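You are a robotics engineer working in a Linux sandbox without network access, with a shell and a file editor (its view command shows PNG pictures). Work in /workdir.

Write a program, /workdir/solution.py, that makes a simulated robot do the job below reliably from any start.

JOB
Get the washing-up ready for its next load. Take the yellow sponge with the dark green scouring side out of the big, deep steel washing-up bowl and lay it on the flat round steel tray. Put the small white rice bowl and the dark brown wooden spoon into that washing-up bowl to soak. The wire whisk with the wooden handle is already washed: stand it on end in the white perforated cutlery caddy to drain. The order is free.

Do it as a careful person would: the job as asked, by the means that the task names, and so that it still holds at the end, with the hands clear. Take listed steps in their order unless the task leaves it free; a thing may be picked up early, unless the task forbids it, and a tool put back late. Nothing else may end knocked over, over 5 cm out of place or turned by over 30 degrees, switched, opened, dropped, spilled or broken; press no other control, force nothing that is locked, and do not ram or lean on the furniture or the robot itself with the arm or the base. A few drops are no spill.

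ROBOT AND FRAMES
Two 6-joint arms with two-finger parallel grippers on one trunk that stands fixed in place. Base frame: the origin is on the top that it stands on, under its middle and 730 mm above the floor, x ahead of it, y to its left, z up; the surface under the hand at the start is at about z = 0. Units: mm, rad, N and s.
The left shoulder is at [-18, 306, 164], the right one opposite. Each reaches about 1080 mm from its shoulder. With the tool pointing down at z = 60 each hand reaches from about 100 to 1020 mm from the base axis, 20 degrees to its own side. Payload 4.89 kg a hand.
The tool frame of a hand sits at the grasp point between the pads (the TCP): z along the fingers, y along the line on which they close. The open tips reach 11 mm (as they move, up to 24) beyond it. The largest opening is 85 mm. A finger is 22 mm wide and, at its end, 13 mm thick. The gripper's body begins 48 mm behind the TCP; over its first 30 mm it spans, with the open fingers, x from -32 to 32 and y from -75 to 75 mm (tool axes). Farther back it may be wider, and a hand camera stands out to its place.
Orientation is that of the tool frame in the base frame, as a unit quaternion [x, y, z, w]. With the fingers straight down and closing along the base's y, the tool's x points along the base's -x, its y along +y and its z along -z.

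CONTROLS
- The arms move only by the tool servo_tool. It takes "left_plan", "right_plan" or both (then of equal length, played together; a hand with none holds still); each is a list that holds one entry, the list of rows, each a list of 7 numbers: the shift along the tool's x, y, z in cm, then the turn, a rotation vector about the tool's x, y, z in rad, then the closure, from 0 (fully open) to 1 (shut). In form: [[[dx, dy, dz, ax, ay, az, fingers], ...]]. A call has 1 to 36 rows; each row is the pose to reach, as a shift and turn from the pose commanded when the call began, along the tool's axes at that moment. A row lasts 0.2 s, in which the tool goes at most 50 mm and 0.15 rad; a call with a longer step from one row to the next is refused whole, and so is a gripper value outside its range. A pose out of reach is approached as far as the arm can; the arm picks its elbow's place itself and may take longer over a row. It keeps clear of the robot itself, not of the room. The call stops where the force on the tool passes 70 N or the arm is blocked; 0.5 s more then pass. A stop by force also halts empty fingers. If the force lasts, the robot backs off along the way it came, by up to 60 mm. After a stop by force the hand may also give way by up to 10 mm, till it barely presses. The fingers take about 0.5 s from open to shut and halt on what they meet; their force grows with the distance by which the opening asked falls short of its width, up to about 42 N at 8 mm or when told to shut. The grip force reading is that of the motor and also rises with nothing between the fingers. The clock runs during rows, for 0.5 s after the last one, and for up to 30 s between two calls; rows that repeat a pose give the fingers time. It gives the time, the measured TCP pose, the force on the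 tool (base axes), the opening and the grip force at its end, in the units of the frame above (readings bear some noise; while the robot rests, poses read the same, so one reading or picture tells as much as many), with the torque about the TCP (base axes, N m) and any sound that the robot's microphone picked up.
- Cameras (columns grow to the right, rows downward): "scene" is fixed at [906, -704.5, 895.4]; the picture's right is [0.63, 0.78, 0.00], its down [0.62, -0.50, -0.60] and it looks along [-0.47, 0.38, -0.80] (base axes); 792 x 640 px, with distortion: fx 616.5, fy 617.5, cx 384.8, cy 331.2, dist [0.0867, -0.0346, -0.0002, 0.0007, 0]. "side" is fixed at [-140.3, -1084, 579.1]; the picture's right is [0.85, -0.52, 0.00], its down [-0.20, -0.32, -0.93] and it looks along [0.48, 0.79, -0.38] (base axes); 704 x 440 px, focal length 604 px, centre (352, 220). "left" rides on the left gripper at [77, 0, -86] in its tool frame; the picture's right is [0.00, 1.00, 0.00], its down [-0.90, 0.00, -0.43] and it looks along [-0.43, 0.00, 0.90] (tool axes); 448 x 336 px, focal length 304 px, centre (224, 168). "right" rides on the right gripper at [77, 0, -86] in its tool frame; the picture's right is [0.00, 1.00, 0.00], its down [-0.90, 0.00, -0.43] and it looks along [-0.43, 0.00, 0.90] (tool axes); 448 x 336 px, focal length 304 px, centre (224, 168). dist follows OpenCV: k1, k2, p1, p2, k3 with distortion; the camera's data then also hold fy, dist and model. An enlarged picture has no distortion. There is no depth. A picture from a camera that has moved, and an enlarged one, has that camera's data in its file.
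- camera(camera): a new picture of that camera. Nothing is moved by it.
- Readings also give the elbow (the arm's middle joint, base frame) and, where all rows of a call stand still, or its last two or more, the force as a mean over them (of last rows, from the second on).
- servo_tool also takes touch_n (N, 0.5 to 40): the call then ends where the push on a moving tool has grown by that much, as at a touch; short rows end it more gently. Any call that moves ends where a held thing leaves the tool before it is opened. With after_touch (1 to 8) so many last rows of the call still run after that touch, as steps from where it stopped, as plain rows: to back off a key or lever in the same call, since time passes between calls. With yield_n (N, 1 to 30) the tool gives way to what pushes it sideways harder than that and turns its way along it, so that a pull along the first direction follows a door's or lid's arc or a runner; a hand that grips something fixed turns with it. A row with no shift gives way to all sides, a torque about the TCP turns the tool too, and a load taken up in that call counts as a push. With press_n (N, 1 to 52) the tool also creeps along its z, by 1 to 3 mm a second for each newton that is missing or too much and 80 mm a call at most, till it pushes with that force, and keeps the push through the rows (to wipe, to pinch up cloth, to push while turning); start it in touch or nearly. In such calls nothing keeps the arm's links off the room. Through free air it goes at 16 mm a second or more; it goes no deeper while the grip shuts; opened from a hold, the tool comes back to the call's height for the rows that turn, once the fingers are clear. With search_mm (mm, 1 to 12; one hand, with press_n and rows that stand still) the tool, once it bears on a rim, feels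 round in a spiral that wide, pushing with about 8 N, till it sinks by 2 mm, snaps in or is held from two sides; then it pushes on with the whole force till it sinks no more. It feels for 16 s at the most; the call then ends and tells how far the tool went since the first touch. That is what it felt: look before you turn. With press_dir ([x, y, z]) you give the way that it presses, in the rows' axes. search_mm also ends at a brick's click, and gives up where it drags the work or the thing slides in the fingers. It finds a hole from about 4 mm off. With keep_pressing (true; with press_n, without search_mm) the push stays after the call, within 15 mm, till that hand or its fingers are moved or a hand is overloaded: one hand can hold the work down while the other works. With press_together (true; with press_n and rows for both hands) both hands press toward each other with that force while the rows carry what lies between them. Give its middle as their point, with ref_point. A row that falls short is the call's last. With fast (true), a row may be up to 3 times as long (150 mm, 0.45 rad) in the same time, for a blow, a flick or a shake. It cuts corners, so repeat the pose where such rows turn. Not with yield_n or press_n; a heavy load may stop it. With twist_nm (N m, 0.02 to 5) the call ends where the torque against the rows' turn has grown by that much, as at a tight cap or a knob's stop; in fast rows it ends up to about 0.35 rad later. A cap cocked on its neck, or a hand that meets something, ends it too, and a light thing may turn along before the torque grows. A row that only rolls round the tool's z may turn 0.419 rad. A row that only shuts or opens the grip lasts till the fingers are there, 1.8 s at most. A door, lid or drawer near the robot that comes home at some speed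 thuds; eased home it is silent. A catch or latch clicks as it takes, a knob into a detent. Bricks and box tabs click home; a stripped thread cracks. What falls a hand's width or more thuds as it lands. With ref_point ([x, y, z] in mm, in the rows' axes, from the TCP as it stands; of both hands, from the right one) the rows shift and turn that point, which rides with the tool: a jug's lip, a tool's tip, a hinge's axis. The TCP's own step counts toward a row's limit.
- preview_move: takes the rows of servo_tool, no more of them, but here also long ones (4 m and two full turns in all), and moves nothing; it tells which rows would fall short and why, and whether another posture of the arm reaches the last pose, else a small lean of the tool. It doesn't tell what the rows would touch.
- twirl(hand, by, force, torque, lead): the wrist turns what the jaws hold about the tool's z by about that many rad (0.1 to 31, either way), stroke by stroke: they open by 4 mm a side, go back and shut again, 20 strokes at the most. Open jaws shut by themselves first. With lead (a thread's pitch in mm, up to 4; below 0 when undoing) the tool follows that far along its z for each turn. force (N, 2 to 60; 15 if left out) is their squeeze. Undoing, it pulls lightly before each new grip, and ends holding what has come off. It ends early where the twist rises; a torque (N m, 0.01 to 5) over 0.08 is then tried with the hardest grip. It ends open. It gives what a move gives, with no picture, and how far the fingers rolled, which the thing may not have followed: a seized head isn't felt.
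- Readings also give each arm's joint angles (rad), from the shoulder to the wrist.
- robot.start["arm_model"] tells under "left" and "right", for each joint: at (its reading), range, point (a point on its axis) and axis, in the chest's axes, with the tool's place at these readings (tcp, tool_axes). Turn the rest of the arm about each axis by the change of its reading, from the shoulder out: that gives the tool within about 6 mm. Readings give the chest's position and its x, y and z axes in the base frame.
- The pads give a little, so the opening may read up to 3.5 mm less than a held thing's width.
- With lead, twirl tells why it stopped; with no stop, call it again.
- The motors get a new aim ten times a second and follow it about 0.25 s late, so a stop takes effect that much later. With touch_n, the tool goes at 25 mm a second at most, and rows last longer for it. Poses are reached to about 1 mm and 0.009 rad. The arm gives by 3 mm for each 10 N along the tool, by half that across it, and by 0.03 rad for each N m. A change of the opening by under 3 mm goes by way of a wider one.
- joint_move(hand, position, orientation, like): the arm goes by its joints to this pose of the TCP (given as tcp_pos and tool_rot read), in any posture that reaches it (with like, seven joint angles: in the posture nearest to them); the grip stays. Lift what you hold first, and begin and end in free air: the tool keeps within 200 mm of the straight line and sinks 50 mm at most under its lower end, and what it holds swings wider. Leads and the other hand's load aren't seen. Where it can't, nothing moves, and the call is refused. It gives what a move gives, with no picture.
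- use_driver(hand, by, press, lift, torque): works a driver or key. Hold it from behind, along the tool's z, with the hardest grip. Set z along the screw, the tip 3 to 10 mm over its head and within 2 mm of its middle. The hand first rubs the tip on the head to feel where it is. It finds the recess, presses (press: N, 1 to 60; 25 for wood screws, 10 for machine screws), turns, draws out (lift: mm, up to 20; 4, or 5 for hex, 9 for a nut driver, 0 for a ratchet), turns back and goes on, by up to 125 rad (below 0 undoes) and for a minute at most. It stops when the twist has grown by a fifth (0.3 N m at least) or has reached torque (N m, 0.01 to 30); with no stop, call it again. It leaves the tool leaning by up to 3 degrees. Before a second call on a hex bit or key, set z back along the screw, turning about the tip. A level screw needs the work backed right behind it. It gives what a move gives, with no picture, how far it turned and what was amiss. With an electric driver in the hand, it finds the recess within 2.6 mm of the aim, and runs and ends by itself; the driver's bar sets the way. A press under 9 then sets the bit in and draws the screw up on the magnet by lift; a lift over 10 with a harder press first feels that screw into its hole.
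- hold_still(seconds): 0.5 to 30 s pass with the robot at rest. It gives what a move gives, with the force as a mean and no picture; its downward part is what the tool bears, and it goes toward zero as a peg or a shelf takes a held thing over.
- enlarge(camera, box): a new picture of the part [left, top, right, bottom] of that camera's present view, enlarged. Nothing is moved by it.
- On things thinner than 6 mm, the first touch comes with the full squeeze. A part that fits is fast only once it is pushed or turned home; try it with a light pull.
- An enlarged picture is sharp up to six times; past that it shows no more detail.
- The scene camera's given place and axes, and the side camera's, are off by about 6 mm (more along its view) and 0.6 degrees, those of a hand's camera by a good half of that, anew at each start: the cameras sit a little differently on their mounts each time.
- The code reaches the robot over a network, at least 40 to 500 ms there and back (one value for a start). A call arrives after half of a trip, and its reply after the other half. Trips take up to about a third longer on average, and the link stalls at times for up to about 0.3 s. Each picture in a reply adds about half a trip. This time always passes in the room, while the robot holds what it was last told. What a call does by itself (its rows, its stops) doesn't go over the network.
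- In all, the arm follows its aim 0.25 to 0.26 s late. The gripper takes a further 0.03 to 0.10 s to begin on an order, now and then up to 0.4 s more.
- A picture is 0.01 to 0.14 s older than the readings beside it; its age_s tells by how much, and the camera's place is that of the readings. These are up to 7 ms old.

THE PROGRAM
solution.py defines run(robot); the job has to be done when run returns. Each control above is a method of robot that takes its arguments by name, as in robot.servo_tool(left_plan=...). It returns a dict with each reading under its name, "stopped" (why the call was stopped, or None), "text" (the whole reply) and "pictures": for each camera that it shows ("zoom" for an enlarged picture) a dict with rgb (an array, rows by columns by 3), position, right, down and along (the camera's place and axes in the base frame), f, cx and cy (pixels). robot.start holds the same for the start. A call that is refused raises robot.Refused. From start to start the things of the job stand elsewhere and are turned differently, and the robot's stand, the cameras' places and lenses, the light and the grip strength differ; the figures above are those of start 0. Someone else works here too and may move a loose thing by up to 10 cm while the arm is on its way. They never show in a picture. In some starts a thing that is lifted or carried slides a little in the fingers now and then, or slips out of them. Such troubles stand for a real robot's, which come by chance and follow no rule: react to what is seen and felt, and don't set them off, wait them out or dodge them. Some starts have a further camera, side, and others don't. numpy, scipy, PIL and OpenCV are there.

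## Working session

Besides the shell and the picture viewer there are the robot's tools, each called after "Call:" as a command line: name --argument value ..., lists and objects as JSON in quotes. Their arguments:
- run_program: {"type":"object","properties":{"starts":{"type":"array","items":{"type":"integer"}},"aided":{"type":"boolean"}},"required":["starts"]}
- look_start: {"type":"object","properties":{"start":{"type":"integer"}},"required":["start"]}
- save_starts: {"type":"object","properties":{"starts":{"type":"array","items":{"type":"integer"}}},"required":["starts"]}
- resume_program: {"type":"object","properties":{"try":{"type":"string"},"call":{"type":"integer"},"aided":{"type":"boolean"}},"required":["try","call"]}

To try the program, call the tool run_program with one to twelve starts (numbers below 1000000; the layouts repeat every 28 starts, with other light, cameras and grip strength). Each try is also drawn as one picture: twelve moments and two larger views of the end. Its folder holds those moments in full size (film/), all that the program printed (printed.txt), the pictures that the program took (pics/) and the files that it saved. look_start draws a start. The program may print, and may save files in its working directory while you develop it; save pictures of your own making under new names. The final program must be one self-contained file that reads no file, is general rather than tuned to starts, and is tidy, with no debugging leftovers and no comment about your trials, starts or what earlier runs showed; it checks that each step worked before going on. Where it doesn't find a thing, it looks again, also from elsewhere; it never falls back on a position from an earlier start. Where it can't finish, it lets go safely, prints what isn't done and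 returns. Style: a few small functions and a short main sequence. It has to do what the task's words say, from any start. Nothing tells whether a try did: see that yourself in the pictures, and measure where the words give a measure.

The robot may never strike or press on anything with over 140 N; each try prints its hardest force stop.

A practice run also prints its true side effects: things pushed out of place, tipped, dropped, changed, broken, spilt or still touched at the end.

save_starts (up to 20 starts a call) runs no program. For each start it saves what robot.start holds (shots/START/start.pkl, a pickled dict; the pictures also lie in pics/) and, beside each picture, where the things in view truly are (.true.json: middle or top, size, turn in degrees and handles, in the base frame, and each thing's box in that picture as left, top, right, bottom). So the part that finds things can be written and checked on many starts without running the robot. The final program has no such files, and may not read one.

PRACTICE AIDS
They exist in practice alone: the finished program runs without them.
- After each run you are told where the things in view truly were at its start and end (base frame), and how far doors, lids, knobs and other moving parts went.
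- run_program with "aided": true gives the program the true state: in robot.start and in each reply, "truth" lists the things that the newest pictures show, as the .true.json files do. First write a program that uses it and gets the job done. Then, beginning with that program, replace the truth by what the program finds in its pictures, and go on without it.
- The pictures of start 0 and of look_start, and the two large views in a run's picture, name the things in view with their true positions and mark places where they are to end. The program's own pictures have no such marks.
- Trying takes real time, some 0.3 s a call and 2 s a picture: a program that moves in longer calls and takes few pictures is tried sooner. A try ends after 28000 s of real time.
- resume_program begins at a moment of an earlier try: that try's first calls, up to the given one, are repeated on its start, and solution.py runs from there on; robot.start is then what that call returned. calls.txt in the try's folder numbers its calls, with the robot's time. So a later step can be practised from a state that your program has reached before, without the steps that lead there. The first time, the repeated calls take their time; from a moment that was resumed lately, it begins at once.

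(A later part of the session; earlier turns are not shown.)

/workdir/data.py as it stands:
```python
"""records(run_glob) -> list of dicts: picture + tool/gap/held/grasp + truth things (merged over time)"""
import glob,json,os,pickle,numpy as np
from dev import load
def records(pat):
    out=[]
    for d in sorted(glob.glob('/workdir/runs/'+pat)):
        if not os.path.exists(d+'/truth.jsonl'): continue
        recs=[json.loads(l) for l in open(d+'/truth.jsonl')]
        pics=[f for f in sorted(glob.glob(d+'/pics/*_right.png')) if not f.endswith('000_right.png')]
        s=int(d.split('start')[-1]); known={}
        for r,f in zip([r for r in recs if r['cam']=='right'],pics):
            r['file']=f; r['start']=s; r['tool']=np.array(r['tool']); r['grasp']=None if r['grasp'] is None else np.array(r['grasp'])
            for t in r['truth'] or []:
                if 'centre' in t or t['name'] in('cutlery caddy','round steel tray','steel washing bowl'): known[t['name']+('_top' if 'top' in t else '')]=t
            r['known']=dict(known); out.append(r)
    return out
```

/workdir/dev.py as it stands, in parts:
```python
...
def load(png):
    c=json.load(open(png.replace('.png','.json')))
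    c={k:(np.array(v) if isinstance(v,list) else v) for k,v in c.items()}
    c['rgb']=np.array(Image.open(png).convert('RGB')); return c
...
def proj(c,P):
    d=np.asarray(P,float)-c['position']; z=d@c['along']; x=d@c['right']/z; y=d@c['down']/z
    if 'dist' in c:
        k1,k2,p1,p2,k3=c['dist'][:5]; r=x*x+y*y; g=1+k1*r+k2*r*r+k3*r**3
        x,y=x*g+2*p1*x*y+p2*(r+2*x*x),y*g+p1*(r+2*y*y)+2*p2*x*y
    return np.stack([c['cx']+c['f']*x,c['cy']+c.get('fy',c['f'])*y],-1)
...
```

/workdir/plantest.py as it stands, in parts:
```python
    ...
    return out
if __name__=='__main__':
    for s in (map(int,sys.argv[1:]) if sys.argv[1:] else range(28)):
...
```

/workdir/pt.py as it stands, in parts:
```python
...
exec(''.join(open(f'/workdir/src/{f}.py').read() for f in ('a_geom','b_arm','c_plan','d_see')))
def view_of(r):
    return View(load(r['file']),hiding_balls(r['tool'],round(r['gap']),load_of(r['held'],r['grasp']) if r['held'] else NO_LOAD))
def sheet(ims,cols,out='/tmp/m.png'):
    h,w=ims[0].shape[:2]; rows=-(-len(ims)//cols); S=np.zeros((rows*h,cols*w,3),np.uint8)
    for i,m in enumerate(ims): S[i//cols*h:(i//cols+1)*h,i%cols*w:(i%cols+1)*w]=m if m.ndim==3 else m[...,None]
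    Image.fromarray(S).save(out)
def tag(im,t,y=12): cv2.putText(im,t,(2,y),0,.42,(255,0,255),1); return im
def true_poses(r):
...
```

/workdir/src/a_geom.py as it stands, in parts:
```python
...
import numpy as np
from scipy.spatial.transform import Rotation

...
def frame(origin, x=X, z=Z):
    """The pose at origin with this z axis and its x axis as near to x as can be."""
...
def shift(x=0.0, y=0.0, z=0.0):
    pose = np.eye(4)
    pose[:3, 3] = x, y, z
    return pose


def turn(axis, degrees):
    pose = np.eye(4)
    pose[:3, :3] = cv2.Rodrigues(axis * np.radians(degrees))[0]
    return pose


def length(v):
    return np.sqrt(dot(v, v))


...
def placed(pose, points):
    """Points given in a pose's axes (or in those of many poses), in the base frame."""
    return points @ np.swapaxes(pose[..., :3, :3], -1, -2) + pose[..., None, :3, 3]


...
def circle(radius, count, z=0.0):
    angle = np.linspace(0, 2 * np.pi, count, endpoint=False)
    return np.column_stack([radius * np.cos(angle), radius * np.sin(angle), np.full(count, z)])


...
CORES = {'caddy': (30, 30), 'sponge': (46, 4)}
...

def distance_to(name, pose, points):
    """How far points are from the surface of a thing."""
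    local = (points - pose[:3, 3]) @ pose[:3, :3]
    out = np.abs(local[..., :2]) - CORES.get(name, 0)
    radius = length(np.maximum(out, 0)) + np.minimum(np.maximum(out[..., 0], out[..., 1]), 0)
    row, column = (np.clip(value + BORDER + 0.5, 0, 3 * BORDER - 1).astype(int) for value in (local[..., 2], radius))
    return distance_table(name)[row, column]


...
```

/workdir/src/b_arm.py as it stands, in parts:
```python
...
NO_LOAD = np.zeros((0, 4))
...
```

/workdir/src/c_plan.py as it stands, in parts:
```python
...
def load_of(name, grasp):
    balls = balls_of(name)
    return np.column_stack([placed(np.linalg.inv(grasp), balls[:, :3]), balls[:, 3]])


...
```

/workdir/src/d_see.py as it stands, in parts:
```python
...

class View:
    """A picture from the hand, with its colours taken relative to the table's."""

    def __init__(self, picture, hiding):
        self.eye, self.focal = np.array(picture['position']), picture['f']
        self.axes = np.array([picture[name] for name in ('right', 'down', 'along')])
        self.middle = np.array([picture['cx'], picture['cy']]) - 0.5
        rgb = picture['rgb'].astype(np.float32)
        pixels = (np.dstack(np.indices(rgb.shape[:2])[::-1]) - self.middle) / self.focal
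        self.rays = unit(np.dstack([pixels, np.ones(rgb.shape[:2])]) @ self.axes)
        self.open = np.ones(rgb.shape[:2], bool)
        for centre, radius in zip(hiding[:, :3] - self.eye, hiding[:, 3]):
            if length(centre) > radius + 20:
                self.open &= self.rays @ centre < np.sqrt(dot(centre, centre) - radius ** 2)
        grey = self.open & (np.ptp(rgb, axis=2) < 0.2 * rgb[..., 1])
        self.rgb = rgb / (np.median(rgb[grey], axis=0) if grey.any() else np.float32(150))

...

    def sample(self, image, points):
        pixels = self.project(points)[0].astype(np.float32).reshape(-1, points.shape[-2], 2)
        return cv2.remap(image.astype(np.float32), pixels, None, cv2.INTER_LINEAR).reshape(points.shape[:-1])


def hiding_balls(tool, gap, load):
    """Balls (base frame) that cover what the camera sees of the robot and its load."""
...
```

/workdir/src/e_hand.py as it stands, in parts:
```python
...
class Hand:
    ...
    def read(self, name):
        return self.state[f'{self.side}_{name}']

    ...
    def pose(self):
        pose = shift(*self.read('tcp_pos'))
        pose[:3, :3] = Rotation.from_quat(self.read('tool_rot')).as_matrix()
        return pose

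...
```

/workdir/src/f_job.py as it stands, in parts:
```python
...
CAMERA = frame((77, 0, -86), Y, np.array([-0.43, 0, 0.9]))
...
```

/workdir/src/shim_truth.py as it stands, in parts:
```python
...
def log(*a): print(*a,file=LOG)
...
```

View /tmp/m.png

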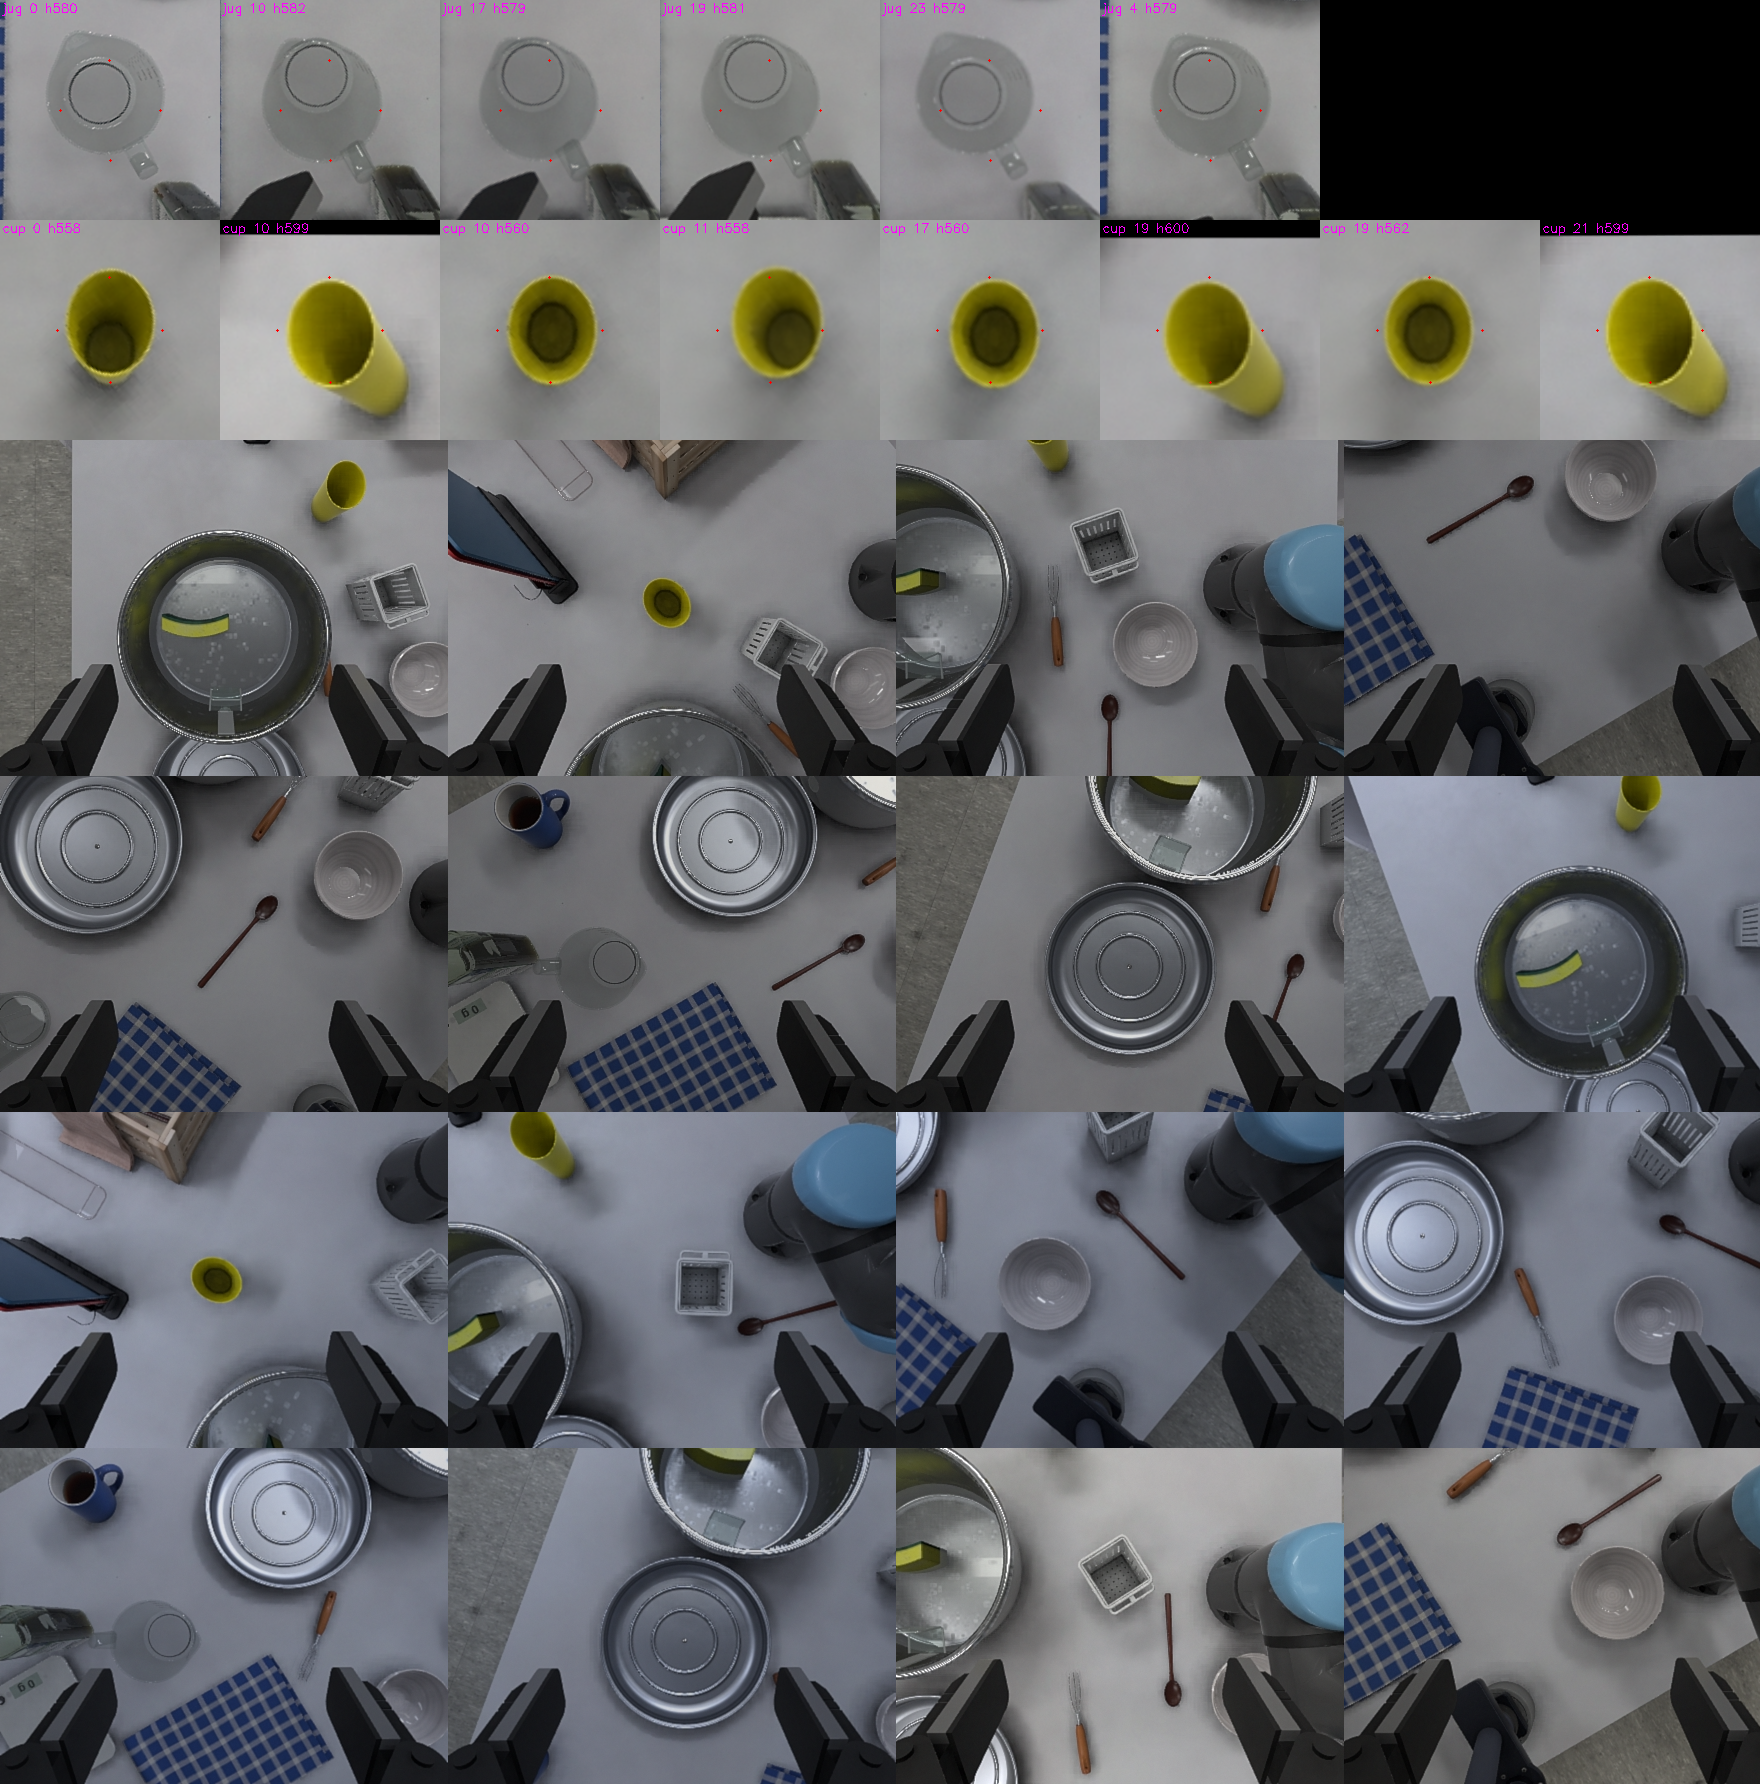

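```bash
cd /workdir && python3 - <<'E'
from pt import *
R=records('017_*')+[r for r in records('014_*') if r['tool'][2,2]<-0.75 and not r['held']][::3]
spec={'basin':[(137,0,range(140,174,2))],'tray':[(40,0,range(132,156,2)),(4,0,range(44,96,2))],'bowl':[(60,0,range(56,76,2))],'caddy':[(106,30,range(-2,16,1))],'jug':[(144,0,range(50,68,2)),(3,0,range(34,50,2))]}
acc={}
ang=np.linspace(0,2*np.pi,72,endpoint=False)
for r in R:
    t=true_poses(r); v=view_of(r); g=np.log(v.rgb.mean(2)+.2)
    for name,L in spec.items():
        if name not in t or (name=='bowl' and t[name][0,3]>450): continue
        T=t[name]@(turn(Z,0) if name!='jug' else shift(-7,-12))
        def prof(T,z,core,rad):
            rad=np.array(rad,float)
            if core:
                s=np.linspace(-26,26,14); N=np.repeat(circle(1,4),14,0); B=N*core+np.cross(Z,N)*np.tile(s,4)[:,None]
            else: N=circle(1,56); B=N*0
            P=B+N*rad[:,None,None]+z*Z; Tn=np.cross(Z,N)
            S=lambda d: v.sample(g,placed(T,(P+d).reshape(-1,3))).reshape(P.shape[:2])
            a,b=4*(S(2*N)-S(-2*N)),4*(S(2*Tn)-S(-2*Tn)); ok=v.sample(v.open,placed(T,P.reshape(-1,3))).reshape(P.shape[:2])>.99
            return ((a*a-b*b)/(a*a+b*b+.3**2)*ok).sum(1)/np.maximum(ok.sum(1),1),ok.mean(),(np.tanh(a/.5)*ok).sum(1)/np.maximum(ok.sum(1),1)
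        z,core,rad=L[-1] if name=='jug' else L[0]
        if prof(T,z,core,rad)[1]<.85: continue
        T=max((T@shift(x,y) for x in range(-8,9,2) for y in range(-8,9,2)),key=lambda T:(prof(T,z,core,rad)[2]**2).sum())
        for z,core,rad in L: p=prof(T,z,core,rad); acc.setdefault((name,z),[]).append([p[0],p[2]])
for name,L in spec.items():
    for z,core,rad in L:
        A=np.array(acc[name,z]); print(name,z,len(A)); print('  r  ',*['%3d'%x for x in rad]); print('  ed ',*['%3d'%(100*x) for x in A[:,0].mean(0)]); print('  sgn',*['%3d'%(100*x) for x in A[:,1].mean(0)])
E
```

```text
basin 137 15
  r   140 142 144 146 148 150 152 154 156 158 160 162 164 166 168 170 172
  ed   10  16  32  45  31  41  57  69  59  52  56  49  64  37   7   0   0
  sgn   3   8  36  58  33   7  53  69  26  10 -24   0  50  31   5   3   1
tray 40 19
  r   132 134 136 138 140 142 144 146 148 150 152 154
  ed   64  53  48  70  89  82  61  60  66  46  24  20
  sgn -50 -32   1  48  91  76  25 -42 -51 -19  19  27
tray 4 19
  r    44  46  48  50  52  54  56  58  60  62  64  66  68  70  72  74  76  78  80  82  84  86  88  90  92  94
  ed    6   5   7  34  52  44  49  27  36  47  48  26   6   3   2   3   2   1   1   1   1   2   2  13  51  69
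  sgn   7  10   1 -34 -45  11  60  -8 -30  31  54  35  11   8   8   7   6   4   4   5   5   5   5 -10 -54 -59
bowl 60 30
  r    56  58  60  62  64  66  68  70  72  74
  ed   14  23  23  30  44  46  55  37  17  13
  sgn  10  25  28  35  42 -12 -55 -27  10  22
caddy 106 31
  r    -2  -1   0   1   2   3   4   5   6   7   8   9  10  11  12  13  14  15
  ed    5  10  24  43  62  72  61  50  48  53  52  48  59  74  64  37  17   8
  sgn  19  24  34  54  74  85  74  65  69  73  59   6 -57 -82 -74 -46 -16   0
jug 144 14
  r    50  52  54  56  58  60  62  64  66
  ed    5   4   5  19  35  36  18   4   3
  sgn   1   0   0  17  31  32  21  10   9
jug 3 14
  r    34  36  38  40  42  44  46  48
  ed    8  46  73  39  76  45  20  32
  sgn   9 -38 -78   9  85  41   0 -19
```

```bash
cd /workdir && python3 - <<'E'
p='src/d_see.py'; s=open(p).read()
i=s.index('# Rims:')
s=s[:i]+'''# The vessels' outlines: for each height, the radii of the edges there. The caddy's lie round its square core.
RIMS = {'basin': {137: (153, 158, 164)}, 'tray': {40: (141, 147), 4: (53, 94)}, 'caddy': {106: (3, 11)},
        'bowl': {60: (64, 68)}, 'jug': {3: (38, 42), 144: (59,)}}
CELL = 2.0
AREA = np.dstack(np.meshgrid(np.arange(-200, 960, CELL), np.arange(-860, 400, CELL)))


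def edge_field(image, faint):
    """The edges' strength, from 0 to 1, and direction, as a doubled angle so that their sign plays no part."""
    slope = cv2.Sobel(image, cv2.CV_32F, 1, 0) + 1j * cv2.Sobel(image, cv2.CV_32F, 0, 1)
    return slope ** 2 / (np.abs(slope) ** 2 + faint ** 2)


@cache
def rim_pattern(name, height, yaw):
    core, radii = max(CORES.get(name, [0])), RIMS[name][height]
    reach = int((1.42 * core + max(radii)) / CELL) + 3
    cells = CELL * (np.dstack(np.indices((2 * reach + 1,) * 2)[::-1]) - reach)
    radius = radius_round(cells @ turn(Z, yaw)[:2, :2], core).astype(np.float32)
    weight = sum(np.exp(-((radius - edge) / 1.6) ** 2) for edge in radii)
    return (edge_field(radius, 0.1) * weight / weight.sum()).astype(np.complex64)


def rim_scores(view, name):
    yaws = range(0, 90, 6) if name in CORES else [0]
    scores = np.zeros((len(yaws), *AREA.shape[:2]), np.float32)
    for height in RIMS[name]:
        blur = max(0.3 * CELL * view.focal / max(view.eye[2] - height, 60), 0.4)
        points = np.dstack([AREA, np.full(AREA.shape[:2], height)])
        level = view.sample(cv2.GaussianBlur(np.log(view.rgb.mean(axis=2) + 0.2), (0, 0), blur), points)
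        plain = view.open & (np.ptp(view.rgb, axis=2) < 0.3)
        edges = edge_field(level, FAINT) * (cv2.blur(view.sample(plain, points), (3, 3)) > 0.99)
        for (k, yaw), part in product(enumerate(yaws), (np.real, np.imag)):
            scores[k] += cv2.filter2D(part(edges), -1, part(rim_pattern(name, height, yaw)), borderType=0)
    return scores / len(RIMS[name]), yaws
FAINT = 0.08
'''
open(p,'w').write(s)
p='src/a_geom.py'; s=open(p).read()
s=s.replace('''def distance_to(name, pose, points):
    """How far points are from the surface of a thing."""
    local = (points - pose[:3, 3]) @ pose[:3, :3]
    out = np.abs(local[..., :2]) - CORES.get(name, 0)
    radius = length(np.maximum(out, 0)) + np.minimum(np.maximum(out[..., 0], out[..., 1]), 0)
''','''def radius_round(points, core):
    out = np.abs(points) - core
    return length(np.maximum(out, 0)) + np.minimum(np.maximum(out[..., 0], out[..., 1]), 0)


def distance_to(name, pose, points):
    """How far points are from the surface of a thing."""
    local = (points - pose[:3, 3]) @ pose[:3, :3]
    radius = radius_round(local[..., :2], CORES.get(name, 0))
''')
open(p,'w').write(s)
E
cat > rimtest.py <<'E'
from pt import *
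import pickle
from multiprocessing import Pool
cv2.setNumThreads(1)
def one(r):
    t=true_poses(r); v=view_of(r); out=[]
    if v.axes[2,2]>-0.6: return out
    for name in RIMS:
        if name not in t or r['held']==name: continue
        T=t[name]@(shift(-7,-12) if name=='jug' else np.eye(4))
        h=list(RIMS[name])[0]; vis=v.sample(v.open,placed(T,circle(max(RIMS[name][h])+(32 if name=='caddy' else 0),48,h+0))).mean()
        S,yaws=rim_scores(v,name); M=S.max(0); d=length(AREA-T[:2,3]); near=d<16
        i=np.unravel_index(np.argmax(np.where(near,M,-9)),M.shape); j=np.unravel_index(np.argmax(np.where(d>=16,M,-9)),M.shape)
        dy=(yaws[S[:,i[0],i[1]].argmax()]-np.degrees(np.arctan2(T[1,0],T[0,0]))+45)%90-45
        out.append((name,r['file'],v.eye[2],vis,M[i],AREA[i]-T[:2,3],dy,M[j],AREA[j],d[j]))
    return out
if __name__=='__main__':
    R=records('017_*')+records('014_*')[::3]
    t=time.time()
    with Pool(2) as p: O=sum(p.map(one,R),[])
    print(len(R),time.time()-t); pickle.dump(O,open('/tmp/rim.pkl','wb'))
    for name in RIMS:
        o=[x for x in O if x[0]==name]; print(name)
        for lo,hi in((.9,2),(.7,.9),(.5,.7)):
            q=[x for x in o if lo<=x[3]<hi]
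            if q: print('  vis',lo,len(q),'score',np.percentile([x[4] for x in q],[0,5,25,50,100]).round(2),'err',np.percentile([length(x[5]) for x in q],[50,90,100]).round(1),'yaw',np.abs([x[6] for x in q]).max().round() if name=='caddy' else '')
        f=sorted(o,key=lambda x:-x[7])[:6]; print('  false',[(round(float(x[7]),2),x[1][14:-10].replace('/pics',''),x[8].astype(int).tolist(),int(x[9])) for x in f])
E
python3 rimtest.py
```

```text
282 411.35467004776
basin
  vis 0.9 11 score [0.56 0.58 0.63 0.68 0.76] err [ 5.1  9.9 10.3] yaw 
  vis 0.7 15 score [0.46 0.51 0.58 0.64 0.77] err [5.1 8.5 9.1] yaw 
  vis 0.5 2 score [0.5  0.5  0.51 0.51 0.53] err [3.7 4.1 4.2] yaw 
  false [(0.62, '014_start9/004', [588, -392], 16), (0.6, '017_start23/004', [584, -494], 17), (0.59, '017_start11/004', [562, -460], 17), (0.58, '017_start4/004', [602, -472], 16), (0.55, '014_start9/124', [596, -424], 17), (0.55, '014_start16/057', [588, -392], 16)]
tray
  vis 0.9 20 score [0.71 0.72 0.75 0.8  0.88] err [ 4.6  8.7 10. ] yaw 
  vis 0.7 15 score [0.58 0.61 0.64 0.67 0.79] err [ 6.4  8.4 11.7] yaw 
  vis 0.5 16 score [0.28 0.32 0.53 0.56 0.77] err [ 5.9 10.9 11. ] yaw 
  false [(0.68, '017_start23/019', [570, -194], 16), (0.65, '017_start23/016', [570, -194], 16), (0.64, '017_start21/016', [550, -50], 17), (0.64, '014_start9/124', [582, -116], 16), (0.63, '014_start8/139', [700, -74], 16), (0.63, '017_start17/019', [582, -84], 16)]
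caddy
  vis 0.9 30 score [0.54 0.65 0.71 0.76 0.85] err [4.1 7.4 8.9] yaw 4.0
  vis 0.7 7 score [0.56 0.56 0.57 0.59 0.71] err [3.  4.  4.5] yaw 3.0
  vis 0.5 12 score [0.39 0.4  0.43 0.46 0.55] err [3.6 6.3 8.9] yaw 3.0
  false [(0.63, '017_start11/009', [316, -444], 17), (0.57, '017_start11/014', [300, -364], 81), (0.55, '017_start4/004', [302, -452], 16), (0.55, '017_start23/009', [252, -478], 16), (0.54, '014_start7/067', [222, -314], 82), (0.53, '017_start4/009', [302, -452], 16)]
bowl
  vis 0.9 24 score [0.65 0.65 0.71 0.74 0.8 ] err [ 4.2  8.2 14.8] yaw 
  vis 0.7 13 score [0.48 0.48 0.51 0.57 0.69] err [ 4.1 11.4 13.9] yaw 
  vis 0.5 6 score [0.35 0.36 0.4  0.42 0.51] err [ 3.9  9.  13. ] yaw 
  false [(0.66, '017_start10/014', [232, -304], 20), (0.66, '017_start21/014', [184, -180], 16), (0.65, '014_start14/009', [100, -166], 17), (0.63, '014_start7/067', [26, -226], 16), (0.63, '014_start5/101', [54, -184], 16), (0.62, '014_start8/010', [128, -222], 17)]
jug
  vis 0.9 13 score [0.41 0.43 0.69 0.79 0.86] err [ 6.7  9.7 11. ] yaw 
  vis 0.7 2 score [0.34 0.34 0.34 0.34 0.35] err [3.6 4.  4.1] yaw 
  vis 0.5 1 score [0.24 0.24 0.24 0.24 0.24] err [15.5 15.5 15.5] yaw 
  false [(0.55, '017_start21/011', [152, -178], 515), (0.52, '014_start13/009', [146, -158], 504), (0.52, '017_start23/016', [478, 102], 16), (0.52, '014_start14/009', [98, -162], 478), (0.52, '014_start8/070', [128, -212], 556), (0.51, '017_start4/011', [82, -222], 559)]
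```

```bash
cd /workdir && python3 - <<'E'
p='src/d_see.py'; s=open(p).read()
i=s.index("# The vessels' outlines")
s=s[:i]+'''# The vessels' outlines: for each height, the radii of the edges there, below 0 where it gets darker outward.
RIMS = {'basin': {137: (146, 154, -160, 164)}, 'tray': {40: (-132, 140, -147), 4: (-51, 56, -93)}, 'caddy': {106: (3, -11)},
        'bowl': {60: (63.5, -68)}, 'jug': {3: (-38, 42), 144: (59,)}}
CELL = 2.0
AREA = np.dstack(np.meshgrid(CELL * np.arange(576) - 200, CELL * np.arange(640) - 860))


def slopes(image, faint):
    """The slope at each pixel as a complex number, with all clear edges counting the same."""
    slope = cv2.Sobel(image, cv2.CV_32F, 1, 0) + np.complex64(1j) * cv2.Sobel(image, cv2.CV_32F, 0, 1)
    return slope / np.hypot(np.abs(slope), np.float32(faint))


@cache
def rim_spectrum(name, height, yaw):
    cells = np.fft.ifftshift(AREA - AREA[len(AREA) // 2, AREA.shape[1] // 2], axes=(0, 1))
    radius = radius_round(cells @ turn(Z, yaw)[:2, :2], CORES.get(name, 0)).astype(np.float32)
    weight = sum(np.sign(edge) * np.exp(-((radius - abs(edge)) / 1.6) ** 2) for edge in RIMS[name][height])
    return fft2((slopes(radius, 0.1) * weight / np.abs(weight).sum()).astype(np.complex64)).conj()


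def rim_scores(view, name):
    yaws = range(0, 90, 6) if name in CORES else [0]
    spectra = 0
    for height in RIMS[name]:
        blur = max(0.3 * CELL * view.focal / max(view.eye[2] - height, 60), 0.4)
        level = view.from_above(cv2.GaussianBlur(np.log(view.rgb.mean(axis=2) + 0.2), (0, 0), blur), height)
        plain = view.from_above(view.open & (np.ptp(view.rgb, axis=2) < 0.3), height)
        edges = fft2(slopes(level, FAINT) * (cv2.blur(plain, (3, 3)) > 0.99))
        spectra += edges * np.array([rim_spectrum(name, height, yaw) for yaw in yaws])
    return ifft2(spectra).real / len(RIMS[name]), yaws
FAINT = 0.15
'''
s=s.replace('''    def sample(self''','''    def from_above(self, image, height):
        """An image of this view as a map of the area at this height."""
        lens = np.array([[self.focal, 0, self.middle[0]], [0, self.focal, self.middle[1]], Z])
        grid = np.column_stack([CELL * X, CELL * Y, np.r_[AREA[0, 0], height] - self.eye])
        return cv2.warpPerspective(image.astype(np.float32), lens @ self.axes @ grid, AREA.shape[1::-1],
                                   flags=cv2.INTER_LINEAR | cv2.WARP_INVERSE_MAP)

    def sample(self''')
open(p,'w').write(s)
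p='src/a_geom.py'; s=open(p).read()
s=s.replace("from scipy.spatial","from scipy.fft import fft2, ifft2\nfrom scipy.optimize import least_squares\nfrom scipy.spatial")
open(p,'w').write(s)
E
sed -i 's/circle(max(RIMS\[name\]\[h\])/circle(max(np.abs(RIMS[name][h]))/' rimtest.py; export OMP_NUM_THREADS=1 OPENBLAS_NUM_THREADS=1; python3 rimtest.py
```

```text
282 93.89329719543457
basin
  vis 0.9 11 score [0.31 0.34 0.38 0.51 0.78] err [ 5.1  9.9 13.3] yaw 
  vis 0.7 15 score [0.24 0.26 0.42 0.5  0.7 ] err [ 5.1  9.1 11.4] yaw 
  vis 0.5 2 score [0.4  0.4  0.42 0.45 0.5 ] err [3.2 3.2 3.2] yaw 
  false [(0.25, '017_start17/004', [598, -390], 17), (0.25, '017_start11/004', [568, -454], 23), (0.24, '014_start9/107', [600, -426], 19), (0.24, '017_start4/004', [608, -468], 17), (0.24, '017_start22/004', [596, -424], 17), (0.22, '017_start3/004', [534, -444], 17)]
tray
  vis 0.9 20 score [0.46 0.5  0.54 0.63 0.8 ] err [ 4.3  9.3 10. ] yaw 
  vis 0.7 15 score [0.33 0.33 0.43 0.52 0.61] err [5.  7.6 8.1] yaw 
  vis 0.5 16 score [0.18 0.23 0.35 0.44 0.56] err [ 6.   9.2 11. ] yaw 
  false [(0.23, '014_start15/101', [588, -444], 294), (0.22, '017_start23/014', [568, -198], 17), (0.22, '014_start9/004', [580, -398], 298), (0.21, '014_start9/124', [604, -414], 314), (0.2, '017_start23/004', [580, -490], 290), (0.2, '014_start18/004', [590, -404], 304)]
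caddy
  vis 0.9 30 score [0.36 0.54 0.69 0.75 0.87] err [ 4.1  8.3 10.3] yaw 4.0
  vis 0.7 7 score [0.54 0.54 0.57 0.58 0.7 ] err [3.  4.3 4.5] yaw 3.0
  vis 0.5 12 score [0.39 0.41 0.46 0.49 0.53] err [3.3 6.3 8.9] yaw 3.0
  false [(0.46, '017_start10/009', [304, -460], 16), (0.44, '014_start12/104', [322, -290], 16), (0.44, '017_start11/004', [418, -438], 119), (0.44, '017_start11/009', [322, -444], 23), (0.43, '017_start0/009', [296, -236], 22), (0.43, '014_start8/092', [340, -252], 16)]
bowl
  vis 0.9 24 score [0.38 0.39 0.57 0.61 0.73] err [ 4.1  8.  11.7] yaw 
  vis 0.7 13 score [0.11 0.22 0.41 0.46 0.55] err [ 4.2  8.2 11.2] yaw 
  vis 0.5 6 score [0.27 0.29 0.35 0.38 0.48] err [3.6 6.6 8.1] yaw 
  false [(0.28, '014_start6/004', [596, -224], 464), (0.27, '017_start17/019', [596, -112], 424), (0.27, '017_start10/019', [592, -116], 420), (0.26, '017_start21/019', [574, -84], 415), (0.26, '017_start19/019', [584, -116], 580), (0.26, '014_start5/017', [658, -400], 652)]
jug
  vis 0.9 13 score [0.25 0.28 0.7  0.79 0.88] err [ 6.4  9.2 13.2] yaw 
  vis 0.7 2 score [0.24 0.25 0.27 0.29 0.35] err [4.8 5.8 6.1] yaw 
  vis 0.5 1 score [0.19 0.19 0.19 0.19 0.19] err [5.4 5.4 5.4] yaw 
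  false [(0.41, '017_start21/011', [146, -180], 520), (0.4, '014_start15/009', [148, -134], 451), (0.39, '014_start13/043', [564, -100], 316), (0.39, '014_start13/009', [146, -158], 504), (0.39, '014_start15/042', [566, -146], 312), (0.36, '017_start22/011', [16, -172], 609)]
```

```bash
cd /workdir && python3 - <<'E'
from pt import *
from dev import proj
R=records('017_*')
ims=[]
for s in (0,3,4,10,11,17):
    rs=[r for r in R if r['start']==s]
    st=np.array([load(r['file'])['rgb'] for r in rs]).astype(float).mean(3); st/=np.median(st,axis=(1,2))[:,None,None]
    m=np.sort(st,0)[-2]
    r=rs[0]; c=load(r['file']); im=cv2.resize(np.clip(m[190:,:]*200,0,255).astype(np.uint8),None,fx=2,fy=2,interpolation=cv2.INTER_CUBIC); im=np.dstack([im]*3).copy()
    for p in proj(c,placed(r['tool'],np.array([(x,y,11) for x in(-11,11) for y in(-42.5,42.5,-55.5,55.5)]+[(11,y,-26) for y in(-42.5,42.5)]))):
        cv2.circle(im,(int(2*p[0]),int(2*(p[1]-190))),2,(255,0,0),-1)
    ims.append(tag(im,str(s)))
sheet(ims,2)
E
```

```text
(no output)
```

View /tmp/m.png

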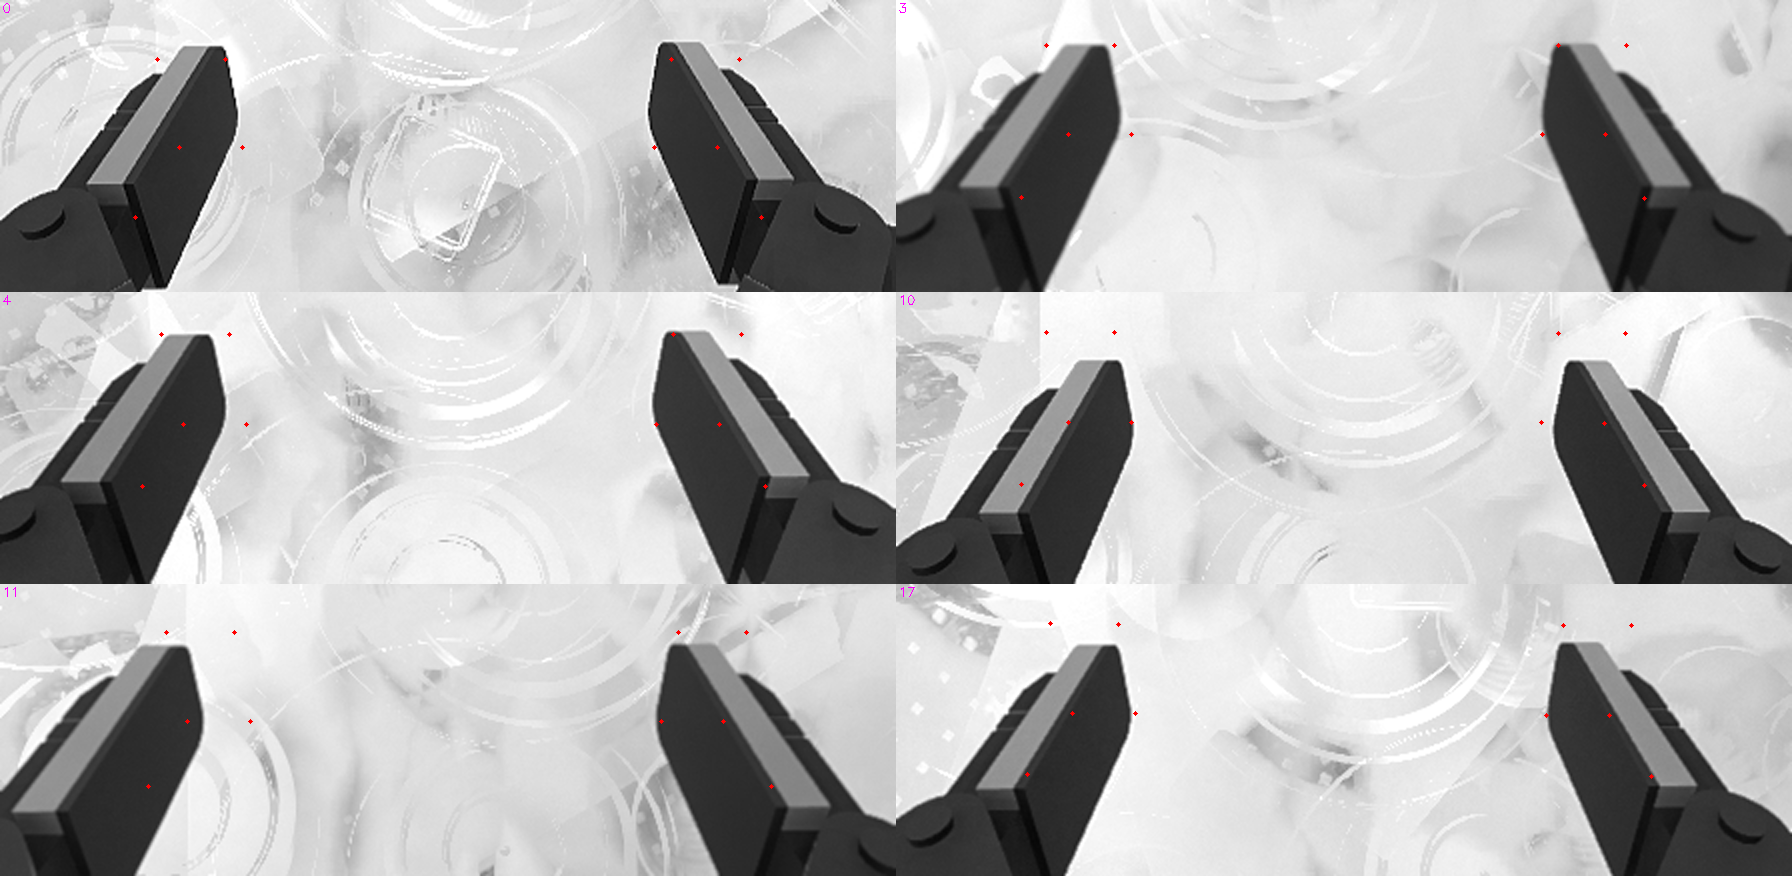

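```bash
cd /workdir && cat >> src/d_see.py <<'E'


def mount_error(view, tool):
    """How far (tool axes) the camera sits from its given place, judged by the edges of the open pads."""
    edges = [((9, 42.5, 11), (-9, 42.5, 11), -Y), ((-11, 42.5, 8), (-11, 42.5, -22), -Y),
             ((11, 44, 11), (11, 48, 11), Z), ((11, 44, 8), (11, 44, -22), Y)]
    bright, dark = (np.vstack([(np.linspace(a, b, 8) + side * 0.7 * across) * (1, finger, 1)
                               for (a, b, across), finger in product(edges, (-1, 1))]) for side in (1, -1))
    image, error = np.log(cv2.GaussianBlur(view.rgb.mean(axis=2), (0, 0), 0.8) + 0.1), np.zeros(3)
    for reach, count in ((12, 25), (1, 9)):
        tries = error + np.array(list(product(np.linspace(-reach, reach, count), repeat=3)))
        step = np.subtract(*(view.sample(image, placed(tool, points - tries[:, None])) for points in (bright, dark)))
        error = tries[np.tanh(2 * step).sum(axis=1).argmax()]
    return error
E
python3 - <<'E'
from pt import *
R=records('017_*')+records('014_*')
from itertools import groupby
import pickle; M={}
for s,rs in groupby(R,lambda r:r['start']):
    rs=[r for r in rs if r['gap']>84.4][:10]; t=time.time()
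    E=np.array([mount_error(view_of(r),r['tool']) for r in rs]); M[s]=np.median(E,0)
    print(s,len(rs),M[s],'sd',E.std(0).round(2),'max',np.abs(E-M[s]).max().round(2),'%.2f'%((time.time()-t)/len(rs)))
print(np.mean(list(M.values()),0),np.std(list(M.values()),0)); pickle.dump(M,open('/tmp/mount.pkl','wb'))
E
```

```text
0 7 [-2.5   0.5  -1.75] sd [0.26 1.19 0.85] max 2.25 0.50
10 7 [ 3.25 -1.    4.25] sd [0.58 0.69 0.45] max 1.25 0.27
11 7 [-5.25  4.5   9.75] sd [0.87 0.31 0.96] max 1.5 0.43
17 7 [1.75 1.   2.5 ] sd [0.33 0.73 0.68] max 1.25 0.41
19 7 [ 3.  -1.5  0.5] sd [0.85 0.46 0.62] max 2.0 0.59
21 7 [-0.25  2.75  4.25] sd [0.68 0.32 0.62] max 1.75 0.30
22 7 [ 3.25 -4.   -6.25] sd [0.63 0.5  0.51] max 1.25 0.36
23 7 [ 4.5  -2.25  2.75] sd [0.44 0.83 0.84] max 1.75 0.32
3 7 [-2.  1.  2.] sd [0.51 0.42 0.73] max 1.25 0.34
4 7 [-3.25  2.75  3.  ] sd [0.58 0.39 0.39] max 1.25 0.33
12 10 [-2.125  0.    -0.875] sd [1.35 0.93 0.91] max 2.62 0.35
13 10 [-2.5    0.625  3.5  ] sd [0.64 0.7  0.88] max 1.75 0.37
14 10 [2.875 0.375 6.   ] sd [0.97 1.15 0.98] max 2.62 0.33
15 10 [ 0.25 -2.5   3.25] sd [0.92 1.47 0.58] max 2.5 0.33
16 10 [2.875 1.    2.75 ] sd [0.87 1.36 0.79] max 2.12 0.37
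18 10 [-0.625  1.625  3.125] sd [1.52 1.04 1.17] max 2.38 0.40
20 10 [-2.     4.625  5.625] sd [0.7  0.93 0.44] max 1.62 0.35
5 10 [-1.125  4.    -6.   ] sd [0.84 1.2  1.11] max 3.0 0.33
6 10 [ 1.875 -0.125 -1.75 ] sd [1.06 1.31 0.96] max 2.62 0.35
7 10 [-0.375 -0.875  0.75 ] sd [2.13 1.66 2.17] max 6.5 0.30
8 10 [4.25 1.75 0.75] sd [0.9  1.04 0.78] max 2.0 0.35
9 10 [ 4.875 -6.125  0.375] sd [1.25 1.16 1.37] max 2.62 0.33
[0.48863636 0.36931818 1.75      ] [2.82136459 2.59465066 3.57945527]
```

```bash
cd /workdir && python3 - <<'E'
from pt import *
np.set_printoptions(suppress=True,precision=2)
for pat in ('014_start7','017_start11'):
  for r in [r for r in records(pat) if r['gap']>84.4][:8]:
    v=view_of(r); T=r['tool']; e=(v.eye-T[:3,3])@T[:3,:3]; m=mount_error(v,T)
    print(r['file'][-13:],e,np.degrees(Rotation.from_matrix((v.axes@T[:3,:3])@CAMERA[:3,:3] if 0 else v.axes@T[:3,:3]@frame((0,0,0),Y,np.array([-.43,0,.9]))[:3,:3]).as_rotvec()),m,e+m, r['time'])
E
cat runs/017_start11/pics/004_right.json
```

```text
004_right.png [ 77.79   1.37 -85.63] [ 0.03  0.13 -0.01] [-1.  -1.5  0. ] [ 76.79  -0.13 -85.63] 8.7
006_right.png [ 77.64   0.89 -85.81] [0.06 0.11 0.11] [-0.75 -1.25 -0.25] [ 76.89  -0.36 -86.06] 12.6
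009_right.png [ 76.15   1.49 -86.51] [-0.15  0.13  0.02] [ 6.   -5.   -5.75] [ 82.15  -3.51 -92.26] 16.1
012_right.png [ 78.29   0.88 -85.83] [ 0.1   0.08 -0.01] [-1.5  -1.25  0.25] [ 76.79  -0.37 -85.58] 21.6
043_right.png [ 75.33   0.02 -86.92] [-0.26 -0.03 -0.02] [ 1.5 -0.5  2. ] [ 76.83  -0.48 -84.92] 71.3
045_right.png [ 75.71  -0.62 -86.84] [-0.08 -0.09  0.01] [1.5  0.   1.75] [ 77.21  -0.62 -85.09] 75.3
061_right.png [ 76.12   1.49 -86.66] [-0.14  0.08  0.06] [ 0.   -1.75  0.75] [ 76.12  -0.26 -85.91] 99.7
065_right.png [ 76.28  -1.61 -86.09] [-0.07 -0.12 -0.01] [0.5  1.   1.25] [ 76.78  -0.61 -84.84] 106.8
004_right.png [ 77.03  -1.53 -86.24] [-0.02  0.03 -0.06] [-5.25  5.    9.25] [ 71.78   3.47 -76.99] 8.6
006_right.png [ 75.73  -1.21 -87.16] [-0.14  0.01 -0.03] [-3.75  4.5  11.25] [ 71.98   3.29 -75.91] 12.8
009_right.png [ 76.99  -1.58 -85.84] [ 0.03 -0.04 -0.02] [-4.75  4.75 10.  ] [ 72.24   3.17 -75.84] 16.7
011_right.png [ 78.36  -0.82 -85.44] [0.01 0.05 0.01] [-6.5   4.    8.25] [ 71.86   3.18 -77.19] 20.8
014_right.png [ 77.79  -1.54 -85.61] [-0.07 -0.07  0.01] [-6.25  4.75  8.5 ] [ 71.54   3.21 -77.11] 24.4
016_right.png [ 78.04  -0.76 -85.75] [-0.06  0.07 -0.01] [-5.75  4.25  9.75] [ 72.29   3.49 -76.  ] 28.0
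019_right.png [ 77.09  -1.5  -86.11] [-0.1  -0.09 -0.  ] [-5.    4.5  10.25] [ 72.09   3.   -75.86] 31.7
{"position": [600.3, -450.8, 599.4], "right": [-1.0, 0.0003, 0.0026], "down": [0.0003, 1.0, 0.0003], "along": [-0.0026, 0.0003, -1.0], "f": 303.5, "cx": 224.0, "cy": 168.0, "age_s": 0.097}
```

```bash
cd /workdir && python3 - <<'E'
p='src/d_see.py'; s=open(p).read()
i=s.index("def mount_error")
s=s[:i]+'''MOUNT_ERRORS = np.array(list(product(range(-13, 14), repeat=3)))


def mount_scores(view):
    """How well each offset of the camera from its given place fits the edges of the open pads."""
    edges = [((9, 42.5, 11), (-9, 42.5, 11), -Y), ((-11, 42.5, 8), (-11, 42.5, -22), -Y),
             ((11, 44, 11), (11, 48, 11), Z), ((11, 44, 8), (11, 44, -22), Y)]
    bright, dark = (np.vstack([(np.linspace(a, b, 8) + side * 0.7 * across) * (1, finger, 1)
                               for (a, b, across), finger in product(edges, (-1, 1))]) for side in (1, -1))
    image = np.log(cv2.GaussianBlur(view.rgb.mean(axis=2), (0, 0), 0.8) + 0.1)
    step = np.subtract(*(view.sample(image, placed(view.tool, points - MOUNT_ERRORS[:, None])) for points in (bright, dark)))
    return np.tanh(2 * step).sum(axis=1)
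'''
s=s.replace('''    def __init__(self, picture, hiding):
        self.eye, self.focal = np.array(picture['position']), picture['f']
        self.axes = np.array([picture[name] for name in ('right', 'down', 'along')])
''','''    def __init__(self, picture, mount_error, gap, load):
        given = frame(np.array(picture['position']), np.array(picture['right']), np.array(picture['along']))
        self.tool, self.axes, self.focal = given @ np.linalg.inv(CAMERA), given[:3, :3].T, picture['f']
        self.eye = given[:3, 3] + self.tool[:3, :3] @ mount_error
        hiding = hiding_balls(self.tool, gap, load)
''').replace("class View:","CAMERA = frame((77, 0, -86), Y, np.array([-0.427, 0, 0.904]))\n\n\nclass View:")
open(p,'w').write(s)
p='pt.py'; s=open(p).read()
s=s.replace("""    return View(load(r['file']),hiding_balls(r['tool'],round(r['gap']),load_of(r['held'],r['grasp']) if r['held'] else NO_LOAD))""",
"""    return View(load(r['file']),mount_of(r['file'].split('/pics')[0]) if cal else np.zeros(3),round(r['gap']),load_of(r['held'],r['grasp']) if r['held'] else NO_LOAD)
import os
@cache
def mount_of(d):
    f=d+'/mount.npy'
    if not os.path.exists(f):
        rs=[r for r in records(os.path.basename(d)) if r['gap']>84.4][:5]
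        np.save(f,MOUNT_ERRORS[sum(mount_scores(view_of(r,False)) for r in rs).argmax()])
    return np.load(f)""").replace("def view_of(r):","def view_of(r,cal=True):")
open(p,'w').write(s)
E
python3 - <<'E'
from pt import *
np.set_printoptions(suppress=True,precision=4)
A=[]
for r in records('017_*'):
    c=load(r['file']); A.append(c['along']@r['tool'][:3,:3])
print(np.mean(A,0))
E
export OMP_NUM_THREADS=1 OPENBLAS_NUM_THREADS=1; python3 rimtest.py
```

```text
[-0.4304  0.0001  0.9026]
282 94.57423377037048
basin
  vis 0.9 10 score [0.55 0.55 0.6  0.66 0.78] err [3.2 7.1 7.1] yaw 
  vis 0.7 16 score [0.45 0.46 0.51 0.54 0.72] err [1.4 4.1 5.1] yaw 
  vis 0.5 2 score [0.42 0.43 0.45 0.48 0.54] err [2.3 3.  3.2] yaw 
  false [(0.36, '017_start11/004', [562, -456], 17), (0.24, '017_start4/004', [580, -448], 17), (0.23, '017_start3/004', [532, -444], 18), (0.23, '017_start17/004', [580, -390], 22), (0.22, '017_start22/004', [580, -400], 16), (0.22, '017_start19/004', [578, -394], 21)]
tray
  vis 0.9 20 score [0.49 0.5  0.58 0.69 0.81] err [3.6 5.2 7.3] yaw 
  vis 0.7 17 score [0.42 0.45 0.51 0.53 0.62] err [3.6 6.2 6.4] yaw 
  vis 0.5 15 score [0.17 0.18 0.34 0.44 0.54] err [4.  6.8 7. ] yaw 
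  false [(0.24, '014_start15/101', [590, -442], 292), (0.23, '014_start9/004', [586, -402], 302), (0.2, '017_start23/004', [580, -492], 292), (0.2, '014_start9/124', [604, -406], 306), (0.19, '014_start16/057', [602, -406], 306), (0.18, '014_start16/166', [602, -408], 308)]
caddy
  vis 0.9 31 score [0.53 0.57 0.69 0.78 0.89] err [3.  5.1 7.1] yaw 4.0
  vis 0.7 7 score [0.54 0.55 0.58 0.59 0.67] err [3.  4.2 4.5] yaw 3.0
  vis 0.5 12 score [0.35 0.36 0.44 0.47 0.52] err [3.  6.2 9.5] yaw 3.0
  false [(0.48, '017_start11/004', [320, -442], 21), (0.46, '014_start12/104', [322, -292], 16), (0.45, '017_start11/009', [318, -442], 19), (0.42, '017_start0/009', [294, -234], 21), (0.41, '017_start17/009', [230, -348], 21), (0.4, '014_start8/139', [702, -70], 395)]
bowl
  vis 0.9 26 score [0.51 0.51 0.56 0.62 0.69] err [3.2 5.  6. ] yaw 
  vis 0.7 10 score [0.33 0.35 0.4  0.46 0.57] err [3.  4.7 6.4] yaw 
  vis 0.5 7 score [0.29 0.31 0.35 0.39 0.49] err [2.2 3.9 6.3] yaw 
  false [(0.28, '014_start16/016', [656, -400], 578), (0.27, '017_start10/019', [592, -118], 419), (0.27, '014_start6/004', [596, -224], 464), (0.27, '017_start23/009', [540, -232], 448), (0.27, '017_start17/019', [586, -116], 414), (0.27, '017_start21/019', [572, -88], 412)]
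jug
  vis 0.9 13 score [0.24 0.28 0.74 0.83 0.88] err [4.1 7.2 9.2] yaw 
  vis 0.7 2 score [0.23 0.23 0.26 0.29 0.35] err [3.6 4.7 5. ] yaw 
  vis 0.5 1 score [0.16 0.16 0.16 0.16 0.16] err [10.4 10.4 10.4] yaw 
  false [(0.42, '017_start21/011', [146, -182], 522), (0.41, '014_start15/009', [148, -132], 450), (0.4, '014_start13/009', [142, -158], 507), (0.39, '014_start15/042', [564, -144], 310), (0.38, '014_start13/043', [564, -102], 318), (0.38, '017_start17/011', [144, -108], 470)]
```

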